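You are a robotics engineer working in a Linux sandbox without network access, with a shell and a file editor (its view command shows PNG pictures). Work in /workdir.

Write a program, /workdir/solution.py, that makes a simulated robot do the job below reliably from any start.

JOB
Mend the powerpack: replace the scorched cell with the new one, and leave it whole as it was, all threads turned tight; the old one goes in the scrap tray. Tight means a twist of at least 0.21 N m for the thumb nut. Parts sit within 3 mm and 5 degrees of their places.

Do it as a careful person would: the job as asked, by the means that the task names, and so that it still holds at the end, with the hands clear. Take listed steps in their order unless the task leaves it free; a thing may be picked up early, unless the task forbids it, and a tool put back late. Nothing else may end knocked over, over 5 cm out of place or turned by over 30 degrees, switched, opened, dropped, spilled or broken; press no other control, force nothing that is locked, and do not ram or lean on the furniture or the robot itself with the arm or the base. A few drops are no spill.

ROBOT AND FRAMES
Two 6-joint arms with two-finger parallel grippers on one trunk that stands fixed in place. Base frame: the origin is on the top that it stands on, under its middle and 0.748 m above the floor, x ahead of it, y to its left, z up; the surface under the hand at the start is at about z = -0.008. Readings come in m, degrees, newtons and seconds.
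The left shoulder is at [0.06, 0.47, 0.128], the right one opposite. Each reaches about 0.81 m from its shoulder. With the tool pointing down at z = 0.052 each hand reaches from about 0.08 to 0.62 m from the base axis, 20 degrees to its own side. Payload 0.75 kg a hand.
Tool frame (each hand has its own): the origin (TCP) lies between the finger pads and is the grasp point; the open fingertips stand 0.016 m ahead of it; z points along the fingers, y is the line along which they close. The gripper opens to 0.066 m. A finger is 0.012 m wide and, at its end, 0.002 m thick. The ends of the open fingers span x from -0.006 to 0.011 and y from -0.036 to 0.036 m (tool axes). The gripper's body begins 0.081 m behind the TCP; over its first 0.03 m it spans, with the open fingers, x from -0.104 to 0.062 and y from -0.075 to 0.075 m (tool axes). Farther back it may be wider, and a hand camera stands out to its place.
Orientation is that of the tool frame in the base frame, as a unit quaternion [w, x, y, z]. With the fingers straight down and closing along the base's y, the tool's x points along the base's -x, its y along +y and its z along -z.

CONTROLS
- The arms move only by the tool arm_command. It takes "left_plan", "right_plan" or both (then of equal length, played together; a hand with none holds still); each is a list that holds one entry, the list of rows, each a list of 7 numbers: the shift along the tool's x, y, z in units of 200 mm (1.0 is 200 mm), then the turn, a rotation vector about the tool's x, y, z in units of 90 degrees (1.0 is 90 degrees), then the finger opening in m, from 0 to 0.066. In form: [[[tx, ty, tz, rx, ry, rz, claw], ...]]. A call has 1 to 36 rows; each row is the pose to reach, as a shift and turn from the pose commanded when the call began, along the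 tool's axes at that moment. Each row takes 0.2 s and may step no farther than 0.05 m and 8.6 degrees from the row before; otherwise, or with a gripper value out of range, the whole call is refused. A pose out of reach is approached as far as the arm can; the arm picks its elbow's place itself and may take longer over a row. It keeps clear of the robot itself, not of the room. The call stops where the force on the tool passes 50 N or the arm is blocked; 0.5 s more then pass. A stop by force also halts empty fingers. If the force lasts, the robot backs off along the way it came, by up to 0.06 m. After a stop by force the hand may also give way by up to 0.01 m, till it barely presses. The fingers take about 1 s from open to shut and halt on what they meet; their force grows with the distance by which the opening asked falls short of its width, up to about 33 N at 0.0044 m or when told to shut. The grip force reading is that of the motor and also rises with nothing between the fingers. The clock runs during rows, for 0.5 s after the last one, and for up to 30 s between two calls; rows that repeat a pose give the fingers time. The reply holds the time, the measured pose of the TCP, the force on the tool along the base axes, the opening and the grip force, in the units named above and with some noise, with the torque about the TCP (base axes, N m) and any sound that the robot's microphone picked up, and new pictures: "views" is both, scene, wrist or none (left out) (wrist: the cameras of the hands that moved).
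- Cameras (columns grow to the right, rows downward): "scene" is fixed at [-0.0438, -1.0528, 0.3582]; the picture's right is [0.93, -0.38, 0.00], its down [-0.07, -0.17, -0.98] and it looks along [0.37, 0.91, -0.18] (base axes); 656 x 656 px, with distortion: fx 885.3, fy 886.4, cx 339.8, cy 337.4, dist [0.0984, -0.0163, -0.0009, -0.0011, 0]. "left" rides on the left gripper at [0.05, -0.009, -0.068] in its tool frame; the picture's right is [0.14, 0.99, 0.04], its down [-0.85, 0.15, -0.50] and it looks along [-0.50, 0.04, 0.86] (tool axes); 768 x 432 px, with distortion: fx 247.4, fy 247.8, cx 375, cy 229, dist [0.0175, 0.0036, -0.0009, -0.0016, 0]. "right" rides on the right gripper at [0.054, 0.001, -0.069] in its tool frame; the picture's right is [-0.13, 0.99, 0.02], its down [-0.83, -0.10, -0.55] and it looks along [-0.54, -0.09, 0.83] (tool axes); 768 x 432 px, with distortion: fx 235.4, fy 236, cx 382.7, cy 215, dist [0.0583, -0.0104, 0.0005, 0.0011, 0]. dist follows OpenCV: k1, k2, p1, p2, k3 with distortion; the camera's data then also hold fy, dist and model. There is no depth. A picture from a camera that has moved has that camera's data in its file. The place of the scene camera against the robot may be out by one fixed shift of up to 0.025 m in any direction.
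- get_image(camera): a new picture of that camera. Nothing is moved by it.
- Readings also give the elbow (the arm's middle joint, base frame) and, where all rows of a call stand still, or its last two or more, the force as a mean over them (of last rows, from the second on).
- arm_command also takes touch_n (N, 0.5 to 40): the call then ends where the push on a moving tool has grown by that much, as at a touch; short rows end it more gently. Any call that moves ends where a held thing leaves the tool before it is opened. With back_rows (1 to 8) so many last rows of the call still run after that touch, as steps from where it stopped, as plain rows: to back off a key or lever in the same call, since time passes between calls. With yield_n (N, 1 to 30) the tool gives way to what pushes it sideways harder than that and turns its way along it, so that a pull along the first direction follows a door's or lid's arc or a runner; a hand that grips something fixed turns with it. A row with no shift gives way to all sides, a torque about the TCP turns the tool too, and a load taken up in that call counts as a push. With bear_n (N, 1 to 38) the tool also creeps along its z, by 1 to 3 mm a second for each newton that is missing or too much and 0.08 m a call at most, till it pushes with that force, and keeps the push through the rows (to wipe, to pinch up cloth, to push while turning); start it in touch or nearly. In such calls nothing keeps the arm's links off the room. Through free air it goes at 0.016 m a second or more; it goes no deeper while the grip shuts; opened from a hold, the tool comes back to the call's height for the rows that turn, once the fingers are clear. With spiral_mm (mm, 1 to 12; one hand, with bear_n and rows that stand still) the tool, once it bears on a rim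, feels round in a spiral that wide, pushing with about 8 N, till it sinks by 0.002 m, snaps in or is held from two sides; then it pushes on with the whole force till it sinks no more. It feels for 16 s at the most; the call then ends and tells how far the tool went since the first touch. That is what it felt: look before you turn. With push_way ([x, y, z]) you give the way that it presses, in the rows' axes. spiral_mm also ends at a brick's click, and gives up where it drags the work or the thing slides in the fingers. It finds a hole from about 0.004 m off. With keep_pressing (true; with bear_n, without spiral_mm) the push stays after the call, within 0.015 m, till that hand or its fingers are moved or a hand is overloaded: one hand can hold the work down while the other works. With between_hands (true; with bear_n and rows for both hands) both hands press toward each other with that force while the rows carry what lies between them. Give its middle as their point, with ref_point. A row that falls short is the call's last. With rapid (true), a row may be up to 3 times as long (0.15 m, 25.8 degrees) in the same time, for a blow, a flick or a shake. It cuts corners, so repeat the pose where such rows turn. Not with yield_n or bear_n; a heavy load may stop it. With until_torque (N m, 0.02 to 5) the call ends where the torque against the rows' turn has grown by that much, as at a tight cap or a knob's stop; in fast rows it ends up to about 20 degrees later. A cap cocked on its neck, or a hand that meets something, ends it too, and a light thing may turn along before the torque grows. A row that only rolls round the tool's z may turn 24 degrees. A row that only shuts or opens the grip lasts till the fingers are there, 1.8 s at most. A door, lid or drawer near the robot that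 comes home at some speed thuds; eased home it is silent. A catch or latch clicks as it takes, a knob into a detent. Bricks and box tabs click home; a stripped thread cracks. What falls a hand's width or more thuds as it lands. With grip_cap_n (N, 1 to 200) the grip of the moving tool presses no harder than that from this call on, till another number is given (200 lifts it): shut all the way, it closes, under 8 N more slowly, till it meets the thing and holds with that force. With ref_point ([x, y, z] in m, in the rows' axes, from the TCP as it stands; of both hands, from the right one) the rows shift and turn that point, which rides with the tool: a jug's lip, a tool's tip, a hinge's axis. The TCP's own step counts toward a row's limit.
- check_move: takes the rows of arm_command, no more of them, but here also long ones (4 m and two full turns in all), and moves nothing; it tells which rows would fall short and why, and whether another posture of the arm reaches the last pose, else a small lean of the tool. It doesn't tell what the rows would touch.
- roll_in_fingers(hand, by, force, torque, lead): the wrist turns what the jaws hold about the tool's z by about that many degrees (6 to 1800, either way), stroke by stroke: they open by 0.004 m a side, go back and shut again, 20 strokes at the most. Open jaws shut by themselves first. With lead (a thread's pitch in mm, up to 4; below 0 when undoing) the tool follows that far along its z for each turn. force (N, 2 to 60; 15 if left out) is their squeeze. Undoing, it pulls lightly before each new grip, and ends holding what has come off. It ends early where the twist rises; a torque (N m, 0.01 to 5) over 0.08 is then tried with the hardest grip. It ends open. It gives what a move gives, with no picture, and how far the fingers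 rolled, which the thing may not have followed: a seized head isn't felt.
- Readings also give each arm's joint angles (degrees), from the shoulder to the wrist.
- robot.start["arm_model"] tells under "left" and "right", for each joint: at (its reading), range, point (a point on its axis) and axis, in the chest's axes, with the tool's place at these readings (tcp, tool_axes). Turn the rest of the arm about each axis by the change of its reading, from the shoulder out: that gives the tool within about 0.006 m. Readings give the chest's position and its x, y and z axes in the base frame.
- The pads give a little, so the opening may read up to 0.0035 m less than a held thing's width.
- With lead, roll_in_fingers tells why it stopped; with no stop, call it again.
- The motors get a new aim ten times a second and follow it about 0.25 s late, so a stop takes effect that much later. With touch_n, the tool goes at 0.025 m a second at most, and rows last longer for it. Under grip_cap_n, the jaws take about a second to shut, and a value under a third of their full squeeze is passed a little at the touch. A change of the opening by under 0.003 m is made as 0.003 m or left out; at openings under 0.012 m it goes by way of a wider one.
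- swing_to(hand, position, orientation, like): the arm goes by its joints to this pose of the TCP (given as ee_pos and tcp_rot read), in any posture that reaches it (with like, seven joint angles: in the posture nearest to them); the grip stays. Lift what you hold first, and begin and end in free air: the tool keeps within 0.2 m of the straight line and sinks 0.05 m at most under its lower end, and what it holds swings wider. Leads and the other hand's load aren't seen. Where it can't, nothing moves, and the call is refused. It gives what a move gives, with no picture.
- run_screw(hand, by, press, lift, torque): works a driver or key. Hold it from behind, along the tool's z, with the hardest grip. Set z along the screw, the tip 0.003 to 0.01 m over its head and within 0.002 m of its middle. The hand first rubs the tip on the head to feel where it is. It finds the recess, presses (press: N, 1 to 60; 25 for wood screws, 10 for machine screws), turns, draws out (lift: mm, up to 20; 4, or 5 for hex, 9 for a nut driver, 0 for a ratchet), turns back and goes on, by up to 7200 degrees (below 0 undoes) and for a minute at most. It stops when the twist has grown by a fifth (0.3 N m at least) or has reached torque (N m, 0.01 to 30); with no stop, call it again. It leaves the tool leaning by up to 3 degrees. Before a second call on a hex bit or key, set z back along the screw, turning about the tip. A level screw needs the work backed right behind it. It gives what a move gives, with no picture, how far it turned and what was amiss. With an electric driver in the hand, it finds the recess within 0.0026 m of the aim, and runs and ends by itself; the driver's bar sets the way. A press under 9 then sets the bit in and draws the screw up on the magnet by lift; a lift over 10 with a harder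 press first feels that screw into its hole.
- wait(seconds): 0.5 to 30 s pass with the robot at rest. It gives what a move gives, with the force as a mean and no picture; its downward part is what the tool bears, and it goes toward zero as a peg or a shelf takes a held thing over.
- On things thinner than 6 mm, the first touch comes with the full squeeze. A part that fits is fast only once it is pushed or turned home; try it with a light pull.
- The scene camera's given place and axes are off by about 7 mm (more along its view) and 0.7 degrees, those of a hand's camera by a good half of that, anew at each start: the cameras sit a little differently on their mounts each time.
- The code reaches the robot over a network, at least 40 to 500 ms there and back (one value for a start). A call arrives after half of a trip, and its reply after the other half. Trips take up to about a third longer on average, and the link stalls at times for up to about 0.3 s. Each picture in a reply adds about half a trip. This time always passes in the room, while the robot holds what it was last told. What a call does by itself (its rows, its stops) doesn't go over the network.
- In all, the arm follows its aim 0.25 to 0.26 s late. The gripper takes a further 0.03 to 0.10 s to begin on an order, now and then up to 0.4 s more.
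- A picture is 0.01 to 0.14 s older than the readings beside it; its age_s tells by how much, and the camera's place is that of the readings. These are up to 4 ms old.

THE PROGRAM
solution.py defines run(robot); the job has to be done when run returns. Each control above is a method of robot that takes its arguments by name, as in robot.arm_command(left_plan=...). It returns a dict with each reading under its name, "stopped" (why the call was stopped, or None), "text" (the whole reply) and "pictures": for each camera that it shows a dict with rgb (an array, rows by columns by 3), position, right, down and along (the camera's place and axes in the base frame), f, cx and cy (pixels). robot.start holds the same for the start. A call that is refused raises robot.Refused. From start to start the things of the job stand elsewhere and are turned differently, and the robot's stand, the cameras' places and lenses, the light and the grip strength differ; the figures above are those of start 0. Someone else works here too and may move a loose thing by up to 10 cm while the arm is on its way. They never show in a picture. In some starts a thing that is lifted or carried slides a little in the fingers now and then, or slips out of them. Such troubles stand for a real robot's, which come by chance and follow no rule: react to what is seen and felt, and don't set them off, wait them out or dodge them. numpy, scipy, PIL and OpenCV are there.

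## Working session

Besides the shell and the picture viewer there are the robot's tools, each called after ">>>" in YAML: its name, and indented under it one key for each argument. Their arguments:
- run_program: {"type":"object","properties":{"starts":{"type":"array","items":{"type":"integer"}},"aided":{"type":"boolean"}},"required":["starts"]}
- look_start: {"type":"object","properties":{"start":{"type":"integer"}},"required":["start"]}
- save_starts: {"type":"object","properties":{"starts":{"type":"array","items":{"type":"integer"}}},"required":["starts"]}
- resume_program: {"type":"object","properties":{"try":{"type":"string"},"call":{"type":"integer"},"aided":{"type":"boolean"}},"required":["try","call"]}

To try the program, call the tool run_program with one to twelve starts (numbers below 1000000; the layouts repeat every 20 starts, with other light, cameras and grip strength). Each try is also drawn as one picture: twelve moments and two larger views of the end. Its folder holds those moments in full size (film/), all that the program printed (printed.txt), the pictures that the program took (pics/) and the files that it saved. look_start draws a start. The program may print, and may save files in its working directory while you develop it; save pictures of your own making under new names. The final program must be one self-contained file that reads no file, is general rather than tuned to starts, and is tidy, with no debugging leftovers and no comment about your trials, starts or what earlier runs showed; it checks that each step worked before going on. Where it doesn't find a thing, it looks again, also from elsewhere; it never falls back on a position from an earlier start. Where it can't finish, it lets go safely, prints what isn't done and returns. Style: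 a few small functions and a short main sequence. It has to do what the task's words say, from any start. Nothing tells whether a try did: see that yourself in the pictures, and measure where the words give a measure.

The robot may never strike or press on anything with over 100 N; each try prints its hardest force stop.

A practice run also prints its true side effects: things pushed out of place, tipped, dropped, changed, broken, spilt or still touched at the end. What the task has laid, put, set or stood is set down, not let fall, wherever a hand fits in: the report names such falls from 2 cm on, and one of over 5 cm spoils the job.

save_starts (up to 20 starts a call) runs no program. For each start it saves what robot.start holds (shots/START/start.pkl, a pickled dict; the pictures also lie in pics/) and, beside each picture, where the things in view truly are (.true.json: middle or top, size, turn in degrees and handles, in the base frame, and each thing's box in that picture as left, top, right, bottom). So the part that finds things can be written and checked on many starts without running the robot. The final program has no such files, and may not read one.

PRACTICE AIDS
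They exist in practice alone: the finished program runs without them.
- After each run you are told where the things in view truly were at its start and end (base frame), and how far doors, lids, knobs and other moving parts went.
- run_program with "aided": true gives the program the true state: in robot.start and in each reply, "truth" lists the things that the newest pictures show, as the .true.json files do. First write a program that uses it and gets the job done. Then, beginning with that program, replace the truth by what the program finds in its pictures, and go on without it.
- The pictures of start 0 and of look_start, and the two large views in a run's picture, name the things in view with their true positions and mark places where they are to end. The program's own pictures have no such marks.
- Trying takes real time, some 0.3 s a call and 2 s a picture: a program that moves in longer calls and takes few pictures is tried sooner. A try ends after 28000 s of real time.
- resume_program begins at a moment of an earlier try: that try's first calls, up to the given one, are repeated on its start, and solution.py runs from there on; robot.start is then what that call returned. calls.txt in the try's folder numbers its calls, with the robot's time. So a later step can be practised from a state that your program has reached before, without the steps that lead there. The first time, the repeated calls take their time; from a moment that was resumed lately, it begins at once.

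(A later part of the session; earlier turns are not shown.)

```bash
cd /workdir; cat src/10_geometry.py src/20_shapes.py
```

```text
"""Mend the powerpack: strip it down, swap the scorched cell and build it up again.

Things are found by fitting edge models to the hand cameras' pictures. Each arm
is first calibrated on the pack, as its readings are some degrees off.
Poses are 4x4 matrices in metres; shapes are given in millimetres.
"""
from collections import namedtuple
from copy import copy
from functools import lru_cache
from itertools import product

import cv2
import numpy as np
from numpy.linalg import inv, norm
from scipy.ndimage import distance_transform_edt, grey_opening, map_coordinates
from scipy.optimize import least_squares
from scipy.spatial import ConvexHull
from scipy.spatial.transform import Rotation

MM = 0.001
DEG = np.pi / 180
OPEN = 0.066
VOXEL = 0.01
AXES = np.arange(-0.15, 0.8, VOXEL), np.arange(-0.63, 0.72, VOXEL), np.arange(0, 0.5, VOXEL)
CHANCE = np.random.default_rng(0)


class Trouble(Exception):
    """A step did not work out."""


class Stopped(Trouble):
    """A motion was cut short."""


# ---------------------------------------------------------------- geometry

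def pose(place=(0, 0, 0), turn=(0, 0, 0)):
    T = np.eye(4)
    T[:3, :3] = cv2.Rodrigues(np.array(turn, float))[0]
    T[:3, 3] = place
    return T


def flat(x=0.0, y=0.0, z=0.0, yaw=0.0):
    return pose((x, y, z), (0, 0, yaw))


def down(place, yaw=0.0, lean=0.0):
    """A hand that points down, its camera facing along yaw, leaning that way."""
    return flat(*place, yaw) @ pose(turn=(0, np.pi - lean, 0))


def twist(T):
    return np.r_[T[:3, 3], Rotation.from_matrix(T[:3, :3]).as_rotvec()]


def carry(T, points):
    return np.asarray(points) @ T[:3, :3].T + T[:3, 3]


def lattice(*axes):
    return np.stack(np.meshgrid(*axes, indexing="ij"), -1).reshape(-1, len(axes))


def voxel(points):
    return (points - [axis[0] for axis in AXES]) / VOXEL


def unit(v):
    return v / np.maximum(norm(v, axis=-1, keepdims=True), 1e-12)


def wrap(angle, period=2 * np.pi):
    return (angle + period / 2) % period - period / 2


def yaw_of(T):
    return np.arctan2(T[1, 0], T[0, 0])


def tilt_of(T):
    return np.arccos(np.clip(T[2, 2], -1, 1))


def level(T, z=None):
    return flat(T[0, 3], T[1, 3], T[2, 3] if z is None else z, yaw_of(T))


def apart(A, B):
    return norm(A[:2, 3] - B[:2, 3])


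def gap_between(A, B):
    """The shift and turn from A to B in base axes."""
    return np.r_[B[:3, 3] - A[:3, 3], Rotation.from_matrix(B[:3, :3] @ A[:3, :3].T).as_rotvec()]


def stride(A, B):
    """How far two poses lie apart on the table, a turn counting as at the end of the pack."""
    return norm(gap_between(A, B) * (1, 1, 0, 0, 0, 0.1))


def between(A, B, share):
    step = twist(inv(A) @ B) * share
    return A @ pose(step[:3], step[3:])


# ---------------------------------------------------------------- shapes

def ring(radius, x=0.0, y=0.0, corners=24):
    a = (np.arange(corners) + 0.5) * 2 * np.pi / corners
    return np.c_[x + radius * np.cos(a), y + radius * np.sin(a)]


def rect(length, width, x=0.0, y=0.0):
    return np.array([(1, 1), (-1, 1), (-1, -1), (1, -1)]) * (length / 2, width / 2) + (x, y)


def prism(outline, foot, top, rounding=0.0, creases=False):
    """A convex solid: its planes, and its edges (ends, both faces' normals, crease flag, radius)."""
    n = len(outline)
    low, high = (np.c_[outline, np.full(n, z)] * MM for z in (foot, top))
    up = np.tile((0, 0, 1.0), (n, 1))
    side = unit(np.cross(np.roll(low, -1, 0) - low, up))
    planes = np.r_[np.c_[side, (side * low).sum(1)], [(0, 0, 1, top * MM), (0, 0, -1, -foot * MM)]]
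    planes[:, 3] -= 0.3 * rounding * MM
    flag, radius = np.full(n, creases), np.full(n, rounding * MM)
    return planes, np.r_[np.c_[high, np.roll(high, -1, 0), up, side, flag, radius],
                         np.c_[low, np.roll(low, -1, 0), -up, side, flag, radius],
                         np.c_[low, high, side, np.roll(side, 1, 0), flag & (n <= 8), radius * (n == 4)]]


def mark(outline, z, facing=1.0):
    """An outline on a face, such as the rim of a hole."""
    points = np.c_[outline, np.full(len(outline), z)] * MM
    normal = np.tile((0, 0, facing), (len(outline), 1))
    return None, np.c_[points, np.roll(points, -1, 0), normal, normal, np.tile((1, 0), (len(outline), 1))]


def hull(points):
    """A convex solid whose edges are not looked for."""
    points = np.array(points) * MM
    planes = np.unique(ConvexHull(points).equations.round(7), axis=0)
    return planes * (1, 1, 1, -1), np.c_[points, points, np.zeros((len(points), 8))]


def fingers(gap):
    """The fingers' bulk, with the outline of their tips as the hand's camera sees it."""
    bulk = ([(11, -1, 15.5), (-1, -1, 15.5), (11.5, 2.5, 15.5), (-1, 2.5, 15.5), (20, 20, -25),
             (20, 2.5, -25), (-32, 7, -75), (-32, 45, -75), (20, 45, -75), (20, 7, -75)],
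            [(20, 6, -22), (20, 22, -22), (27, 42, -36), (27, 8, -36), (30, 48, -75), (30, 7, -75),
             (-8, 48, -75), (-8, 10, -22)])
    lines = (((8.9, 0, 14.3), (-1.1, 0, 14.3)), ((-1.1, 0, 14.3), (-14.6, 3.6, -25)),
             ((8.9, 1.1, 14.3), (13.5, 10.7, -8)))
    both = [lambda p, side=side: (np.array(p) + (0, gap / 2 / MM, 0)) * (1, side, 1) for side in (1, -1)]
    edges = [np.r_[put(line).ravel() * MM, 1, 0, 0, 1, 0, 0, 1, 0] for put in both for line in lines]
    return [hull(put(points)) for put in both for points in bulk], [(None, np.array(edges))]


def holes(z):
    return [mark(ring(3.4, x), z) for x in STUDS]


def moved(pieces, x=0.0, z=0.0):
    shift = np.array([x, 0, z]) * MM
    return [(None if planes is None else np.c_[planes[:, :3], planes[:, 3] + planes[:, :3] @ shift],
             edges + np.r_[shift, shift, np.zeros(8)]) for planes, edges in pieces]


ENDS = (1, -1)
STUDS = (88.0, -88.0)
STUD_TOP = 129.5
SEATS = (np.arange(6) - 2.5) * 25
SHAPES = {
    "base": [prism(rect(220, 72), 0, 10, 0.7)] + [prism(ring(2.45, x), 10, 129.2) for x in STUDS]
            + [prism(ring(11.3, x), 10, 28) for x in SEATS],
    "bar": [prism(rect(196, 36), 0, 8, 0.6, True), mark(rect(140, 8.1), 8)] + holes(8),
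    "pad": [prism(rect(196, 36), 0, 10, 0.6, True)] + holes(10),
    "board": [prism(rect(196, 40), 0, 3, 1.3)] + [prism(ring(7, x), 3, 13, 0, True) for x in STUDS] + holes(13)
             + [prism(rect(16, 30, 55 * e), 3, 12.2, 0.4, True) for e in ENDS]
             + [prism(rect(14, 22, 20 * e), 3, 10.1, 0.3) for e in ENDS],
    "hood": [prism(rect(212, 56), 0, 99, 0.7, True)] + holes(99),
    "handle": [prism(rect(85, 24), 22.4, 34, 3.1)] + [prism(rect(11.6, 24, 48.4 * e), 0, 34, 3) for e in ENDS]
              + [prism(rect(50, 24, 79 * e), 0, 8, 1.2) for e in ENDS] + holes(8),
    "nut": [prism(ring(14.5, corners=8), 4, 17, 0, True), prism(ring(7.4), 0, 4, 0, True), mark(ring(3.2), 17)],
    "cell": [prism(ring(9), 0.5, 63, 0.7), mark(ring(7.25), 64), mark(ring(3.8), 64.8)],
    "stud": [prism(ring(2.9), 0, 11.8)],
    "tray": [(None, prism(rect(135, 96), 0, 29)[1])]
            + [hull(lattice(xs, ys, (0, 29)) * (e, e, 1))
               for e in ENDS for xs, ys in (((64, 67), (-48, 48)), ((-67, 67), (45, 48)))],
    "mast": [prism(ring(48), -10, 50), prism(ring(30), 50, 120)]
            + [prism(rect(100, 70, 65 - 0.8 * z), z, z + 50) for z in range(120, 450, 50)],
    "arm's foot": [prism(rect(320, 215, -50), -10, 15), prism(ring(75), 15, 80), prism(ring(50), 80, 300)],
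}
SHAPES["old cell"] = SHAPES["cell"]
ON_PACK = dict(SHAPES, nut=[prism(ring(13.9), 4, 17), mark(ring(3.2), 17)])

# A thing is pinched at a height, the fingers first opening wider by the clearance.
# It may be pinched at several places along it, and a plate also edgewise, at another height.
# The board is too thin for a firm hold, so it is taken by a component, the fingers keeping within its edges.
Pinch = namedtuple("Pinch", "height clearance symmetry places edge widest", defaults=(1, (0,), 0, np.inf))
PINCHES = {
    "bar": Pinch(8.5, 16, 1, (0, 32, -32, 65, -65), 4), "pad": Pinch(10, 16, 1, (0, 32, -32, 65, -65), 5),
    "board": Pinch(11, 11, 1, (-20, 20, -55, 55), 5.5, 37), "handle": Pinch(23, 18, 1, (0, 23, -23, 48, -48), 28),
    "hood": Pinch(76, 14, 1, (0, 20, -20, 40, -40)), "pack": Pinch(90, 14), "nut": Pinch(10.5, 9, 8),
    "cell": Pinch(44, 14, 18, (0, -12, -24)), "old cell": Pinch(44, 14, 18, (0, -12, -24)),
}


class Body:
    """A rigid thing: convex solids and edges, a pose, a size factor and its home (x, z) on the pack."""

    support = 0.35  # the share of its edges that a picture has to show
    floor = -1.0  # the height of the table under it
    ground = None  # the map of the places where it can get to
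    free = 0.0  # how far a nut is sure to turn before it bears
    astray = False  # whether it has left the place where it was last seen or put

    def __init__(self, kind, T=np.eye(4), size=1.0, pieces=None, home=None):
        self.kind, self.T, self.size, self.home = kind, T, size, home
        self.shape(pieces or SHAPES[kind])

    def shape(self, pieces):
        self.pieces = pieces
        self.solids = [planes for planes, _ in pieces if planes is not None]
        self.boxes = [(edges[:, :3].min(0), edges[:, :3].max(0)) for planes, edges in pieces if planes is not None]
        self.edges = np.vstack([edges for _, edges in pieces])

    def filling(self, counts=(7, 2, 3), margin=-6 * MM):
        """A lattice that fills its bounding box, in its own frame."""
        corners = self.edges[:, :3]
        return lattice(*map(np.linspace, corners.min(0) - margin, corners.max(0) + margin, counts))

    def core(self):
        """Points inside it, in its own frame; only the handle fills little of its bounding box."""
        if self.kind != "handle":
            return self.filling()
        points = self.filling((15, 2, 3))
        return points[self.distance(self.world(points)) < 3.5 * MM]

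    def may_lie_at(self, points):
        return np.ones(len(points), bool) if self.ground is None else sample(self.ground, voxel(points)[:, 1::-1]) > 0

    @property
    def pinch(self):
        return PINCHES[self.kind]

    @property
    def middle(self):
        return self.world(self.filling().mean(0))

    def foot(self, T):
        """The height of its lowest point at that pose."""
        return carry(T, self.edges[:, :3] * self.size)[:, 2].min()

    def extent(self, hold):
        """From where to where it reaches between the fingertips of a hand that holds it so."""
        points = lattice([3 * MM], np.arange(-0.04, 0.04, 0.1 * MM), np.arange(-4, 15) * MM)
        return np.quantile(points[self.distance(carry(self.T @ hold, points)) == 0, 1], (0, 1))

    def likelihood(self, others):
        """Things sink neither into the table nor into each other, and only a nut is as likely overturned as not."""
        sunk = max(self.floor - 4 * MM - self.foot(self.T), 0)
        points = self.world(self.core())
        inside = sum((other.distance(points) == 0).mean() for other in others) + 1 - self.may_lie_at(points).mean()
        socket = 0.34 * (self.kind == "cell" and tilt_of(self.T) < 10 * DEG)
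        return np.exp(-sunk / 0.03 - 2 * max(inside - socket, 0) - 0.1 * tilt_of(self.T) * (self.kind != "nut"))

    def tumbles(self, T):
        """The pose rolled over in steps, and lying squarely on the table; the nut also faces all ways."""
        centre = pose(self.filling().mean(0) * self.size)
        turns = np.radians(lattice((0, 90, 180, 270), range(0, 180, 22) if self.kind == "nut" else [0]))
        lying = [level(T @ centre) @ flat(yaw=yaw) @ pose(turn=(roll, 0, 0)) @ inv(centre) for roll, yaw in turns]
        rolled = [T @ centre @ pose(turn=(roll * DEG, 0, 0)) @ inv(centre) for roll in range(0, 360, 30)]
        return rolled + [flat(z=self.floor - self.foot(guess)) @ guess for guess in lying]

    def patches(self):
        """Kinds of colour, each with the points that show it."""
        return [(self.kind, self.core())]

    def local(self, points):
        return carry(inv(self.T), points) / self.size

    def world(self, points):
        return carry(self.T, np.asarray(points) * self.size)

    def distance(self, points):
        """How near each point comes to the boxes round its pieces."""
        points = self.local(points)
        return self.size * np.min([norm(points - points.clip(*box), axis=-1) for box in self.boxes], axis=0)

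    def hides(self, eye, points):
        """Which of the points lie behind this body as seen from the eye."""
        eye = self.local(eye)
        rays = self.local(points) - eye
        hidden = np.zeros(len(points), bool)
        for planes in self.solids:
            slope = rays @ planes[:, :3].T + 1e-15
            meets = (planes[:, 3] - 0.3 * MM - planes[:, :3] @ eye) / slope
            hidden |= np.where(slope < 0, meets, 0).max(1) < np.where(slope > 0, meets, 1).min(1)
        return hidden

    def outline(self, eye, spacing):
        """Points and directions, in its own frame, along the edges that face the eye."""
        eye, edges = self.local(eye), self.edges
        sight, one, two = eye - edges[:, :3], edges[:, 6:9], edges[:, 9:12]
        facing = sum((sight * normal).sum(1) > 0 for normal in (one, two))
        rim = unit(np.cross(sight, edges[:, 3:6] - edges[:, :3]))
        outward = unit(np.where(facing[:, None] == 1, rim * (rim * (one + two)).sum(1, keepdims=True), one + two))
        ends = edges[:, :6] + np.tile(edges[:, 13:] * (outward - one - two), 2)
        first, last = np.hsplit(ends[(facing == 1) | (facing * edges[:, 12] > 0)], 2)
        lengths = norm(unit(first - eye) - unit(last - eye), axis=1)
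        starts = np.r_[0, np.cumsum(lengths)]
        along = np.arange(spacing / 2, starts[-1], spacing)
        k = np.searchsorted(starts, along) - 1
        spans = last[k] - first[k]
        return first[k] + spans * ((along - starts[k]) / lengths[k])[:, None], unit(spans)


class Pack(Body):
    """The base together with the parts that sit on it at present."""

    def __init__(self):
        super().__init__("pack", pieces=SHAPES["base"])
        self.cells = [Body("cell", home=(x, 10)) for x in SEATS]
        self.layers = [Body(kind, home=(0, z))
                       for kind, z in (("bar", 75), ("pad", 83), ("board", 93), ("hood", 10), ("handle", 109))]
        self.nuts = [Body("nut", home=(x, 117)) for x in STUDS]
        self.stack(self.cells + self.layers + self.nuts)

    def stack(self, parts):
        self.parts, self.support = parts, 0.52 if self.layers[0] in parts else 0.42
        self.shape(SHAPES["base"] + [piece for part in parts for piece in moved(ON_PACK[part.kind], *part.home)])

    def patches(self):
        covers = [k for k, part in enumerate(self.parts) if part in self.layers[:4]]
        return [(part.kind, part.filling() + np.insert(part.home, 1, 0) * MM) for part in self.parts[covers[-1]:]] \
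            if covers else [("base", Body("base", pieces=SHAPES["base"][:1]).filling())]

    def seat(self, part):
        x, z = np.array(part.home) * MM * self.size
        return self.T @ flat(x, 0, z)

    def seats(self, part):
        """Whether the part lies in its seat; a nut may ride on the top of its stud."""
        gap = gap_between(self.seat(part), part.T)
        in_line = part.pinch.symmetry > 1 or abs(wrap(gap[5], np.pi)) < 4 * DEG
        low = gap[2] < (12 if part in self.nuts else 5) * MM
        return in_line and low and norm(gap[:2]) < 5 * MM and tilt_of(part.T) < 12 * DEG
```

```bash
cd /workdir; cat src/30_vision.py src/40_arm.py
```

```text
# ---------------------------------------------------------------- vision

STANDING = np.array([20 * MM, 20 * MM, 3 * MM, 0.5 * DEG, 0.5 * DEG, 20 * DEG])
UNCALIBRATED = np.repeat([20 * MM, 6 * DEG], 3)
TUMBLED = np.repeat([20 * MM, 20 * DEG], 3)

COLOURS = {  # hue and its spread in degrees, least saturation, range of brightness against the table
    "hood": (18, 25, 0.35, 0.2, 9), "tray": (0, 30, 0.35, 0.3, 9),
    "bar": (355, 25, 0.3, 0.3, 9), "pad": (52, 25, 0.3, 0.3, 9), "board": (222, 30, 0.4, 0.3, 9),
    "cell": (155, 35, 0.25, 0.15, 1.2), "old cell": (22, 24, 0.12, 0, 0.7), "handle": (0, 180, 0, 0, 0.6),
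    "base": (0, 180, 0, 0, 0.7), "nut": (0, 180, 0, 0.7, 9),
}


class View:
    """One picture with its camera's pose, the table's colour in it and the bodies that block its sight."""

    def __init__(self, picture, T=None):
        self.picture, self.T, self.table, self.blinds = picture, T, None, []
        self.known = np.zeros(picture["rgb"].shape[:2], np.uint8)
        self.dist = np.array(picture.get("dist", np.zeros(5)), float)
        self.focal = np.array([picture["f"], picture.get("fy", picture["f"])])
        self.centre = np.array([picture["cx"], picture["cy"]])

    @property
    def eye(self):
        return self.T[:3, 3]

    @property
    @lru_cache(6)
    def rgb(self):
        return cv2.GaussianBlur(self.picture["rgb"].astype(np.float32), (0, 0), 0.7)

    def project(self, points):
        seen = (points - self.eye) @ self.T[:3, :3]
        depth = np.maximum(seen[..., 2], 1e-4)
        x, y = seen[..., 0] / depth, seen[..., 1] / depth
        k1, k2, p1, p2, _ = self.dist
        r = np.minimum(x * x + y * y, 3.5)
        grow = 1 + k1 * r + k2 * r * r + 2 * np.clip(p1 * y + p2 * x, -0.1, 0.1)
        return np.stack([x * grow + p2 * r, y * grow + p1 * r], -1) * self.focal + self.centre

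    def read(self, image, points):
        return sample(image, self.project(points))

    def shows(self, points, bodies=()):
        pixels = self.project(points)
        shown = ((pixels > 4) & (pixels < np.array(self.known.shape[::-1]) - 5)).all(-1)
        for body in self.blinds + list(bodies):
            shown[shown] = ~body.hides(self.eye, points[shown])
        return shown

    def account_for(self, bodies):
        """Mark the edges that belong to these bodies, so that they count little toward another."""
        self.known[:] = 0
        for body in bodies:
            points = body.world(body.outline(self.eye, 3 / self.focal[0])[0])
            for pixel in self.project(points[self.shows(points, bodies)]).round().astype(int):
                cv2.circle(self.known, pixel.tolist(), 3, 1, -1)

    def edges_near(self, body, others, reach):
        """The body's edge points in sight, their normals, and the places and strengths of edges along these."""
        points, ways = body.outline(self.eye, 3 / self.focal[0])
        shown = self.shows(body.world(points), [body, *others])
        points, ways = points[shown], ways[shown]
        pixels = self.project(body.world(points))
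        tangent = unit(self.project(body.world(points + 1e-4 * ways)) - pixels)
        normal = tangent[:, ::-1] * (1, -1)
        steps = np.arange(-reach - 2, reach + 3.0)
        grid = pixels[:, None] + steps[:, None] * normal[:, None]
        profile = sum(sample(self.rgb, grid + k * tangent[:, None]) for k in (-1.5, 0, 1.5)) / 3
        slope = norm(profile[:, 2:] - profile[:, :-2], axis=2)
        contrast = norm(np.log((profile[:, 3:-1] + 30) / (profile[:, 1:-3] + 30)), axis=2)
        a, b, c = slope[:, :-2], slope[:, 1:-1], slope[:, 2:]
        peak = (b > a) & (b >= c)
        offsets = steps[2:-2] + np.where(peak, (a - c) / np.minimum(a - 2 * b + c, -1e-6) / 2, 0)
        strengths = peak * np.clip(5 * contrast - 0.2, 0, 1) * (1 - 0.7 * sample(self.known, grid[:, 2:-2]))
        return points, normal, (pixels * normal).sum(1)[:, None] + offsets, strengths

    def pulls(self, body, spread, points, normal, places, strengths):
        """A row for each edge point: how it moves with the body's pose, its miss and its weight."""
        nudged = body.world(points) + 1e-5 * np.r_[np.zeros((1, 3)), body.T[:3, :3].T][:, None]
        across = (self.project(nudged) * normal).sum(-1)
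        slopes, misses = (across[1:] - across[0]).T / 1e-5, places - across[0][:, None]
        weights = strengths * np.exp(-(misses / spread) ** 2 / 2)
        best = np.arange(len(points)), weights.argmax(1)
        return np.c_[np.c_[slopes, np.cross(points * body.size, slopes), misses[best]] / (2 * spread), weights[best]]

    @property
    @lru_cache(4)
    def bare(self):
        """The mask of the bare table top."""
        tint = np.log((cv2.GaussianBlur(self.rgb, (0, 0), 0.8) + 5) / (self.table + 5))
        alike = (tint.std(2) < 0.045) & (tint.mean(2) > -0.8)
        return cv2.morphologyEx(alike.astype(np.float32), cv2.MORPH_OPEN, np.ones((5, 5)))

    @lru_cache(12)
    def coloured(self, kind):
        hue, spread, saturation, darkest, brightest = COLOURS[kind]
        hsv = cv2.cvtColor(self.rgb, cv2.COLOR_RGB2HSV)
        brightness = np.cbrt(((self.rgb + 5) / (self.table + 5)).prod(2))
        mask = ((np.abs(wrap(hsv[..., 0] - hue, 360)) <= spread) & (hsv[..., 1] >= saturation)
                & (brightness > darkest) & (brightness < brightest))
        return np.pad((mask * (1 - self.bare))[1:-1, 1:-1], 1)

    def colour_share(self, body, others=()):
        """How much of the body shows its colours; a body that is mostly hidden gets little."""
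        shares = []
        for kind, points in body.patches():
            shown = self.shows(body.world(points), others)
            hits = self.read(self.coloured(kind), body.world(points))
            shares.append(hits[shown].sum() / max(shown.sum(), len(shown) / 2))
        return np.mean(shares)

    def probes(self, body):
        """Groups of the body's points, each with the mask on which it should lie."""
        groups = [(self.coloured(kind), points) for kind, points in body.patches()]
        groups += [(1 - self.bare, body.core()),
                   ((1 - groups[0][0] + 2 * self.bare) / 3, body.filling((5, 2, 2), 6 * MM))]
        return [(cv2.GaussianBlur(mask, (0, 0), 2) + 0.02, points) for mask, points in groups]


def fit(views, body, others, slack):
    """Draw the body's edges onto the pictures'; returns the share of them that found support."""
    first, prior = body.T, np.diag(slack ** -2.0)
    for reach in (9, 5, 3, 2):
        edges = [view.edges_near(body, others, reach) for view in views]
        for spread in reach * np.array([0.6, 0.5, 0.4, 0.35]):
            pulls = np.vstack([view.pulls(body, spread, *near) for view, near in zip(views, edges)])
            sums = pulls[:, :6].T @ (pulls[:, :7] * pulls[:, 7:])
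            step = np.linalg.solve(sums[:, :6] + prior, sums[:, 6] - prior @ twist(inv(first) @ body.T))
            body.T = body.T @ pose(step[:3], step[3:])
    return pulls[:, 7].sum() / (len(pulls) + 4 * len(views)) * (len(pulls) >= 10)


def wrong_way_up(views, cell):
    """Whether a sound cell's pose has its ends mixed up: its foot is green like its sleeve, its cap is not."""
    doubt = 0.0
    for view, end in product(views, ENDS):
        points = cell.world(np.insert(ring(3), 2, 32 + 32 * end, axis=1) * MM)
        facing = max(end * unit(view.eye - points[0]) @ cell.T[:3, 2] - 0.2, 0)
        doubt += end * facing * view.shows(points) @ (view.read(view.coloured("cell"), points) - 0.5)
    return doubt > 0


def match(views, body, guesses, others, slack, by_colour=False, strict=True):
    """Fit from each guess and move the body to the best outcome. Returns its score, 0 if none will do."""
    outcomes = [(0.0, body.T)]
    for k, guess in enumerate(guesses):
        body.T = guess
        edges = fit(views, body, others, slack) + 0.02 * (k == 0)
        if edges > body.support * strict and not (by_colour and body.kind == "cell" and wrong_way_up(views, body)):
            if by_colour:
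                colours = max(view.colour_share(body, others) for view in views)
                edges *= colours ** 0.3 * (colours > 0.25) * body.likelihood(others)
            outcomes.append((edges, body.T))
    score, body.T = max(outcomes, key=lambda outcome: outcome[0])
    return score


def climb(trials, score, strides):
    """Improve the best of the trials by ever shorter random steps; returns them with their scores."""
    trials = trials[np.argsort(-score(trials))[:400]]
    scores = score(trials)
    for share in np.geomspace(1, 0.05, 40):
        tried = trials + CHANCE.normal(size=trials.shape) * strides * share
        new = score(tried)
        trials[new > scores], scores = tried[new > scores], np.maximum(new, scores)
    return trials, scores


def search(views, body, others, radius, slack):
    """The likeliest poses near the body's last place: trial poses climb onto its colours."""
    centre, tumbled = body.filling().mean(0), slack is TUMBLED
    probes = {view: view.probes(body) for view in views}

    def score(trials):
        turns = Rotation.from_euler("xyz", trials[:, 3:]).inv().as_matrix() * body.size
        return sum(np.prod([sample(mask, view.project((points - centre) @ turns + trials[:, None, :3])).mean(1)
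                            for mask, points in probes[view]], axis=0) for view in views)

    span = np.arange(-radius, radius, 0.01)
    heights = np.arange(0, 0.13, 0.018) if tumbled else np.linspace(-0.7, 0.7, 3) * slack[2]
    seeds = lattice(span, span, heights) + body.middle
    seeds = seeds[body.may_lie_at(seeds)]
    seeds = seeds[sum(view.shows(seeds) * view.read(probes[view][0][0], seeds) for view in views) > 0.4 * len(views)]
    angles = CHANCE.uniform(0, 7, (1600, 3)) * (tumbled, 0, 1) + (tilt_of(body.T), 0, 0)
    trials = np.c_[CHANCE.choice(np.r_[seeds, [body.middle]], 1600), angles]
    trials, scores = climb(trials, score, (0.015, 0.015, 0.01 * tumbled, 0.5 * tumbled, 0.15 * tumbled, 0.4))
    found = []
    while len(found) < 3 and scores.max() > 0.02:
        best = trials[scores.argmax()]
        scores[norm(trials[:, :3] - best[:3], axis=1) < 0.025] = 0
        if body.may_lie_at(best[None, :3]) and all(other.distance(best[:3]) > MM for other in others):
            found.append(pose(best[:3], Rotation.from_euler("xyz", best[3:]).as_rotvec()) @ pose(-centre * body.size))
    return found


def find(views, body, others=(), radius=0.15, slack=STANDING, hints=()):
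    """Seek the body at its last place and round it, then round the best outcome; returns the score."""
    last, vary = body.T, body.tumbles if slack is TUMBLED else around
    for view in views:
        view.account_for(others)
    places = [last, *hints, *search(views, body, others, radius, slack)]
    scores = [0, match(views, body, [guess for T in places for guess in vary(T)], others, slack, True, strict=False)]
    reach = 0.8 * body.edges[:, 0].max()  # long edges say nothing of the place along them
    while scores[-1] > scores[-2] + 0.03:
        nudges = [flat(x) for x in np.arange(-reach, reach, 6 * MM)]
        nudges += [pose(*np.split(step, 2)) for step in CHANCE.normal(size=(12, 6)) * slack / 4]
        guesses = vary(body.T) + [body.T @ nudge for nudge in nudges]
        scores.append(match(views, body, guesses, others, slack, True, strict=False))
    score = match(views, body, [body.T], others, slack, True)
    body.T = body.T @ flat(yaw=np.pi * (body.T[:3, 0] @ last[:3, 0] < 0)) if score else last
    return score


def find_tumbled(views, body, others, radius, hints):
    """Seek a part that may stand as it did or lie in any other way."""
    standing, lying = copy(body), copy(body)
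    standing.T = level(body.T, body.floor)
    lying.T = standing.T @ pose((0, 0, body.edges[:, 1].max() * body.size), (np.pi / 2, 0, 0))
    find(views, standing, others, radius)
    hints = [standing.T, *search(views, lying, others, radius, STANDING), *hints]
    return find(views, body, others, radius, TUMBLED, hints)


def sample(image, pixels):
    grid = np.resize(np.clip(pixels, -9, 9999).astype(np.float32), (pixels.size // 200 + 1, 100, 2))
    values = cv2.remap(image, grid, None, cv2.INTER_LINEAR, borderMode=cv2.BORDER_REPLICATE)
    return np.resize(values, pixels.shape[:-1] + image.shape[2:])


def camera_pose(picture):
    axes = np.array([picture["right"], picture["down"], picture["along"]], float).T
    return pose(picture["position"], Rotation.from_matrix(axes).as_rotvec())


def around(T, spread=4 * MM):
    """The pose and four neighbours of it, as first guesses."""
    return [T] + [T @ flat(x * spread, y * spread) for x, y in product(ENDS, ENDS)]


# ---------------------------------------------------------------- arms

JOINTS = [0, 1, 3, 4, 5, 6]
SHOULDER, ROLL = np.eye(6)[[1, 5]]
NEAR, REACH = 0.25, 0.585  # of the wrist from the shoulder; any nearer, and the elbow swings out behind the table
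PRESS = 1.35 * DEG
STIFFNESS = 200.0  # of the shoulder and the elbow, in N m a radian
PAYLOAD = 7.0
SHAKE = np.array([0.7, 0.0, -1.2, 1.2, 1.5, 1.4]) * DEG


class Arm:
    """One arm: its kinematics, its calibration and its motions, in true poses."""

    def __init__(self, robot, side, lean):
        self.robot, self.side, self.lean, start = robot, side, lean, robot.start
        model, chest = start["arm_model"][side], np.array(start["chest position"])
        self.zero = np.radians(model["at"])[JOINTS]
        self.limits = np.radians(model["range"])[JOINTS]
        self.limits[4, 0] = 8 * DEG  # the wrist cannot pass through its stretched pose
        self.points = np.array(model["point"])[JOINTS] + chest
        self.axes = unit(np.array(model["axis"])[JOINTS])
        self.tool = pose(model["tcp"] + chest, Rotation.from_matrix(np.array(model["tool_axes"]).T).as_rotvec())
        self.points[5], self.axes[5] = self.tool[:3, 3], self.tool[:3, 2] * np.sign(self.axes[5] @ self.tool[:3, 2])
        self.shoulder = self.points[1]
        self.inward = -np.sign(self.shoulder[1])
        self.errors, self.table_colour = np.zeros(15), None
        self.mount = inv(self.read_pose(start)) @ camera_pose(start["pictures"][side])
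        self.claw, self.span, self.load, self.grip = OPEN, 0.0, None, None
        self.note(start)
        self.aim = self.q

    def forward(self, q):
        """The tool's pose as the motors read it, and its Jacobian."""
        T, axes, points = np.eye(4), [], []
        for axis, point, angle in zip(self.axes, self.points, q - self.zero):
            axes.append(T[:3, :3] @ axis)
            points.append(carry(T, point))
            hinge = pose(turn=axis * angle)
            hinge[:3, 3] = point - hinge[:3, :3] @ point
            T = T @ hinge
        T = T @ self.tool
        return T, np.c_[np.cross(axes, T[:3, 3] - points), axes].T

    def true(self, q):
        return pose(self.errors[6:9]) @ self.forward(q + self.errors[:6])[0]

    def camera(self, q):
        return self.true(q) @ pose(self.errors[9:12], self.errors[12:15]) @ self.mount

    def bearing(self, place):
        return np.arctan2(place[1] - self.shoulder[1], place[0] - self.shoulder[0])

    def out(self, turn, radius, z):
        """The place at that radius from the shoulder, turned from ahead toward the other arm."""
        return np.r_[self.shoulder[:2] + radius * np.array([np.cos(turn), self.inward * np.sin(turn)]), z]

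    @property
    def parked(self):
        return down(self.out(0, 0.25, 0.3))

    def wrist(self, T):
        """The way from the shoulder to the wrist."""
        return carry(T, (0, 0, -0.2)) - self.shoulder

    def within(self, T, z, radius=REACH):
        """The pose at that height, with the wrist drawn in to the radius, or as the arm's length demands."""
        T = flat(z=z - T[2, 3]) @ T
        wrist = self.wrist(T)
        span = max(NEAR, min(norm(wrist[:2]), radius, np.sqrt(REACH ** 2 - wrist[2] ** 2)))
        return flat(*(unit(wrist[:2]) * span - wrist[:2])) @ T

    def aloft(self, T, z, radius=REACH):
        """The joints for the pose at that height and within that radius, leaning less if need be; or None."""
        options = (T @ pose(turn=share * np.cross((0, 0, 1), -T[2, :3])) for share in (0, 0.3, 0.6, 1))
        solutions = (self.joints(self.within(option, z, radius), 0) for option in options)
        return next((q for q in solutions if q is not None), None)

    def joints(self, T, margin=2 * DEG):
        """The joint readings that put the hand truly at T, or None."""
        goal, bearing = pose(-self.errors[6:9]) @ T, self.bearing(T[:3, 3])
        roll = wrap(bearing - np.arctan2(-T[0, 1], T[1, 1]))
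        q = np.array([self.inward * bearing, 0.3, 1.2, 0, 1.5, self.inward * roll])
        for _ in range(16):
            now, jacobian = self.forward(q)
            miss = gap_between(now, goal)
            if np.abs(miss).max() < 1e-5:
                q -= self.errors[:6]
                return q if (np.abs(q - self.limits.mean(1)) < np.ptp(self.limits, axis=1) / 2 - margin).all() else None
            step = np.linalg.solve(jacobian.T @ jacobian + 1e-7 * np.eye(6), jacobian.T @ miss)
            q += step * min(1, 0.6 / np.abs(step).max())
        return None

    def solve(self, T):
        q = self.joints(T)
        if q is None:
            raise Trouble(f"the {self.side} hand cannot reach {T[:3, 3].round(3)}")
        return q

    def read_pose(self, reply):
        w, x, y, z = reply[self.side + "_tcp_rot"]
        return pose(reply[self.side + "_ee_pos"], Rotation.from_quat([x, y, z, w]).as_rotvec())

    def note(self, reply):
        """Take in the readings; the tool's place sharpens the coarse joint angles."""
        q = np.radians(reply[self.side + "_joint angles"])[JOINTS]
        now, jacobian = self.forward(q)
        trust = np.repeat([10.0, 1.2], 3)
        self.q = q + np.linalg.lstsq(np.r_[jacobian * trust[:, None], np.eye(6)],
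                                     np.r_[gap_between(now, self.read_pose(reply)) * trust, np.zeros(6)], rcond=None)[0]
        self.reply, self.gap = reply, reply[self.side + "_finger_gap"]

    @property
    def hand(self):
        return self.true(self.q)

    def play(self, aims, claws=None, **options):
        """Command the joint aims, one a row."""
        claws = np.clip(claws or [self.claw] * len(aims), 0, OPEN).tolist()
        self.claw = claws[-1]
        for first in range(0, len(aims), 36):
            batch, origin = aims[first:first + 36], inv(self.forward(self.aim)[0])
            steps = [twist(origin @ self.forward(q)[0]) / np.repeat([0.2, np.pi / 2], 3) for q in batch]
            plan = [[step.tolist() + [claw] for step, claw in zip(steps, claws[first:])]]
            self.note(self.robot.arm_command(**{self.side + "_plan": plan}, **options))
            self.aim = batch[-1]
            why = self.reply["stopped"] or "out of reach" * ("out of reach" in self.reply["text"])
            if why:
                self.anchor()
                raise Stopped(why)

    def anchor(self):
        """Command the present pose in absolute terms, since rows only give steps."""
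        self.aim, T = self.q, self.forward(self.q)[0]
        x, y, z, w = Rotation.from_matrix(T[:3, :3]).as_quat().tolist()
        self.note(self.robot.swing_to(hand=self.side, position=T[:3, 3].tolist(), orientation=[w, x, y, z]))

    def set_claw(self, opening):
        self.play([self.poised()] * 3, [self.claw, opening, opening])

    def holds(self):
        """Whether the fingers are shut on something as wide as the span that they went for."""
        return self.claw == 0 and abs(self.gap + MM - self.span) < min(3.5 * MM, self.span / 2)

    def lead(self, q, ways=0.0):
        """How far the aims lie off joints that move these ways, by their sag and their friction."""
        radius = norm(self.forward(q)[0][:2, 3] - self.shoulder[:2])
        return np.radians(np.array([0, 0.33 - 3.5 * radius, -0.5, 0.06, 0.1, 0])
                          + np.array([0.13, 0.3 + 1.65 * radius, 0.5, 0.15, 0.25, 0.1]) * ways)

    def poised(self):
        """The aim that leaves every joint in the middle of its friction."""
        return self.q + self.lead(self.q)

    def steady(self, bear=0.0):
        """The present aim, but for the shoulder: it bears down by a share of its friction."""
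        return self.aim + SHOULDER * (self.q + self.lead(self.q, bear) - self.aim)

    def rests(self):
        """Whether something bears the hand up."""
        return self.aim[1] - self.steady(1)[1] > 0.75 * DEG

    def follow(self, path, pace=0.03):
        """Go along joint waypoints, easing in and out; pace is about the metres a row."""
        path = np.vstack([np.linspace(a, b, 8) for a, b in zip([self.q, *path], path)])
        steps = np.array([self.forward(a)[1] @ (b - a) for a, b in zip(path, path[1:])])
        marks = np.r_[0, np.cumsum(np.maximum(norm(steps[:, :3], axis=1), 0.32 * norm(steps[:, 3:], axis=1)) + 1e-9)]
        speeds = []
        while sum(speeds) < marks[-1]:
            speeds.insert(len(speeds) // 2, min(pace, 0.003 * (len(speeds) + 1)))
        along = np.cumsum(speeds) / sum(speeds) * marks[-1]
        lead, last, aims = np.clip(self.aim - self.q, self.lead(self.q, -1), self.lead(self.q, 1)), self.q, []
        for q in np.array([np.interp(along, marks, column) for column in path.T]).T:
            lead = lead + (self.lead(q, np.sign(q - last)) - lead) * np.minimum(0.6, np.abs(q - last) / (0.4 * DEG))
            aims.append(q + lead)
            last = q
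        self.play(aims + aims[-1:])

    def slide(self, T):
        """Go slowly and in a straight line."""
        count = int(norm(self.hand[:3, 3] - T[:3, 3]) / 0.02) + 1
        self.follow([self.solve(between(self.hand, T, k / count)) for k in range(1, count + 1)], 0.008)

    def haul(self, T):
        """Drag a heavy thing to T, bearing part of its weight; the aim runs ahead by what the hand falls short."""
        ahead = np.zeros(6)
        for _ in range(4):
            shares = np.linspace(0, 1, int(stride(self.hand, T) / 0.007) + 3)
            path = [self.solve(between(self.hand, T, share)) for share in shares]
            ways = np.sign(path[-1] - path[0])
            self.play([q + self.lead(q, ways) + PAYLOAD * self.forward(q)[1][2] / STIFFNESS + ahead for q in path])
            if stride(self.hand, T) < 0.004:
                return
            miss = np.clip(gap_between(self.hand, T), *np.outer(ENDS[::-1], (0.012, 0.012, 0, 0, 0, 0.1)))
            ahead += np.linalg.solve(self.forward(self.q)[1], miss)

    def look(self):
        view = View(self.robot.get_image(camera=self.side)["pictures"][self.side])
        view.q, view.gap = self.q, self.gap
        if self.load:
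            self.load.T = self.hand @ self.grip
        return self.place(view)

    def place(self, view):
        """Give the view its pose by the present calibration."""
        view.T, view.table = self.camera(view.q), self.table_colour
        view.blinds = [Body("fingers", self.true(view.q), pieces=fingers(view.gap)[0])]
        return view

    def hover(self, goal, height):
        """The goal's joints with only the shoulder raised."""
        return self.solve(goal) - SHOULDER * height / norm(goal[:2, 3] - self.shoulder[:2])

    def landing(self, goal, point):
        """The joints at which the shoulder alone brings the hand's point to its goal's height."""
        q = self.q.copy()
        for _ in range(3):
            now = carry(self.true(q), point)
            q[1] += (now[2] - carry(goal, point)[2]) / norm(now[:2] - self.shoulder[:2])
        return q

    def settle(self, goal, point=(0, 0, 0), tolerance=0.5 * MM, tries=6):
        """Shake the sticky joints into place, so that lowering the shoulder alone leads to the goal."""
        target, lead, middle = self.solve(goal), self.lead(self.q), self.poised()
        for done in range(tries):
            q = self.landing(goal, point)
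            now, jacobian = self.true(q), self.forward(q + self.errors[:6])[1]
            jacobian[:3] += np.cross(jacobian[3:].T, now[:3, :3] @ point).T
            miss = gap_between(now @ pose(point), goal @ pose(point))
            if norm(miss[3:5]) > 0.9 * DEG and done < tries - 3 or norm(miss[:2]) > 3 * MM:
                wanted, moving = target, SHAKE != 0
            else:
                wanted = q + np.r_[0, 0, 0, np.linalg.solve(jacobian[[0, 1, 5], 3:], miss[[0, 1, 5]])]
                moving = np.abs(wanted - q) * (0, 0, 0, 0.2, 0.2, 0.1) > tolerance
            if not moving.any():
                return
            middle = np.where(moving, wanted + lead, middle)
            self.play([middle + moving * SHAKE * (-1) ** k * (1 - k / 9) for k in range(10)])
            lead += moving * 0.3 * (wanted - self.q)

    def dip(self, goal, point=(0, 0, 0), press=-0.5 * DEG):
        """Lower the shoulder alone to the goal's height, or till the hand rests; press is an angle beyond."""
        start = self.steady()
        end = self.steady(1) + self.landing(goal, point) - self.q + press * SHOULDER
        for _ in range(4):
            self.play([*np.linspace(start, end, int(abs(end[1] - start[1]) / (0.4 * DEG)) + 2), end])
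            missing = self.landing(goal, point) - self.q
            if missing[1] < 0.1 * DEG or self.rests():
                return
            start, end = end, end + missing
```

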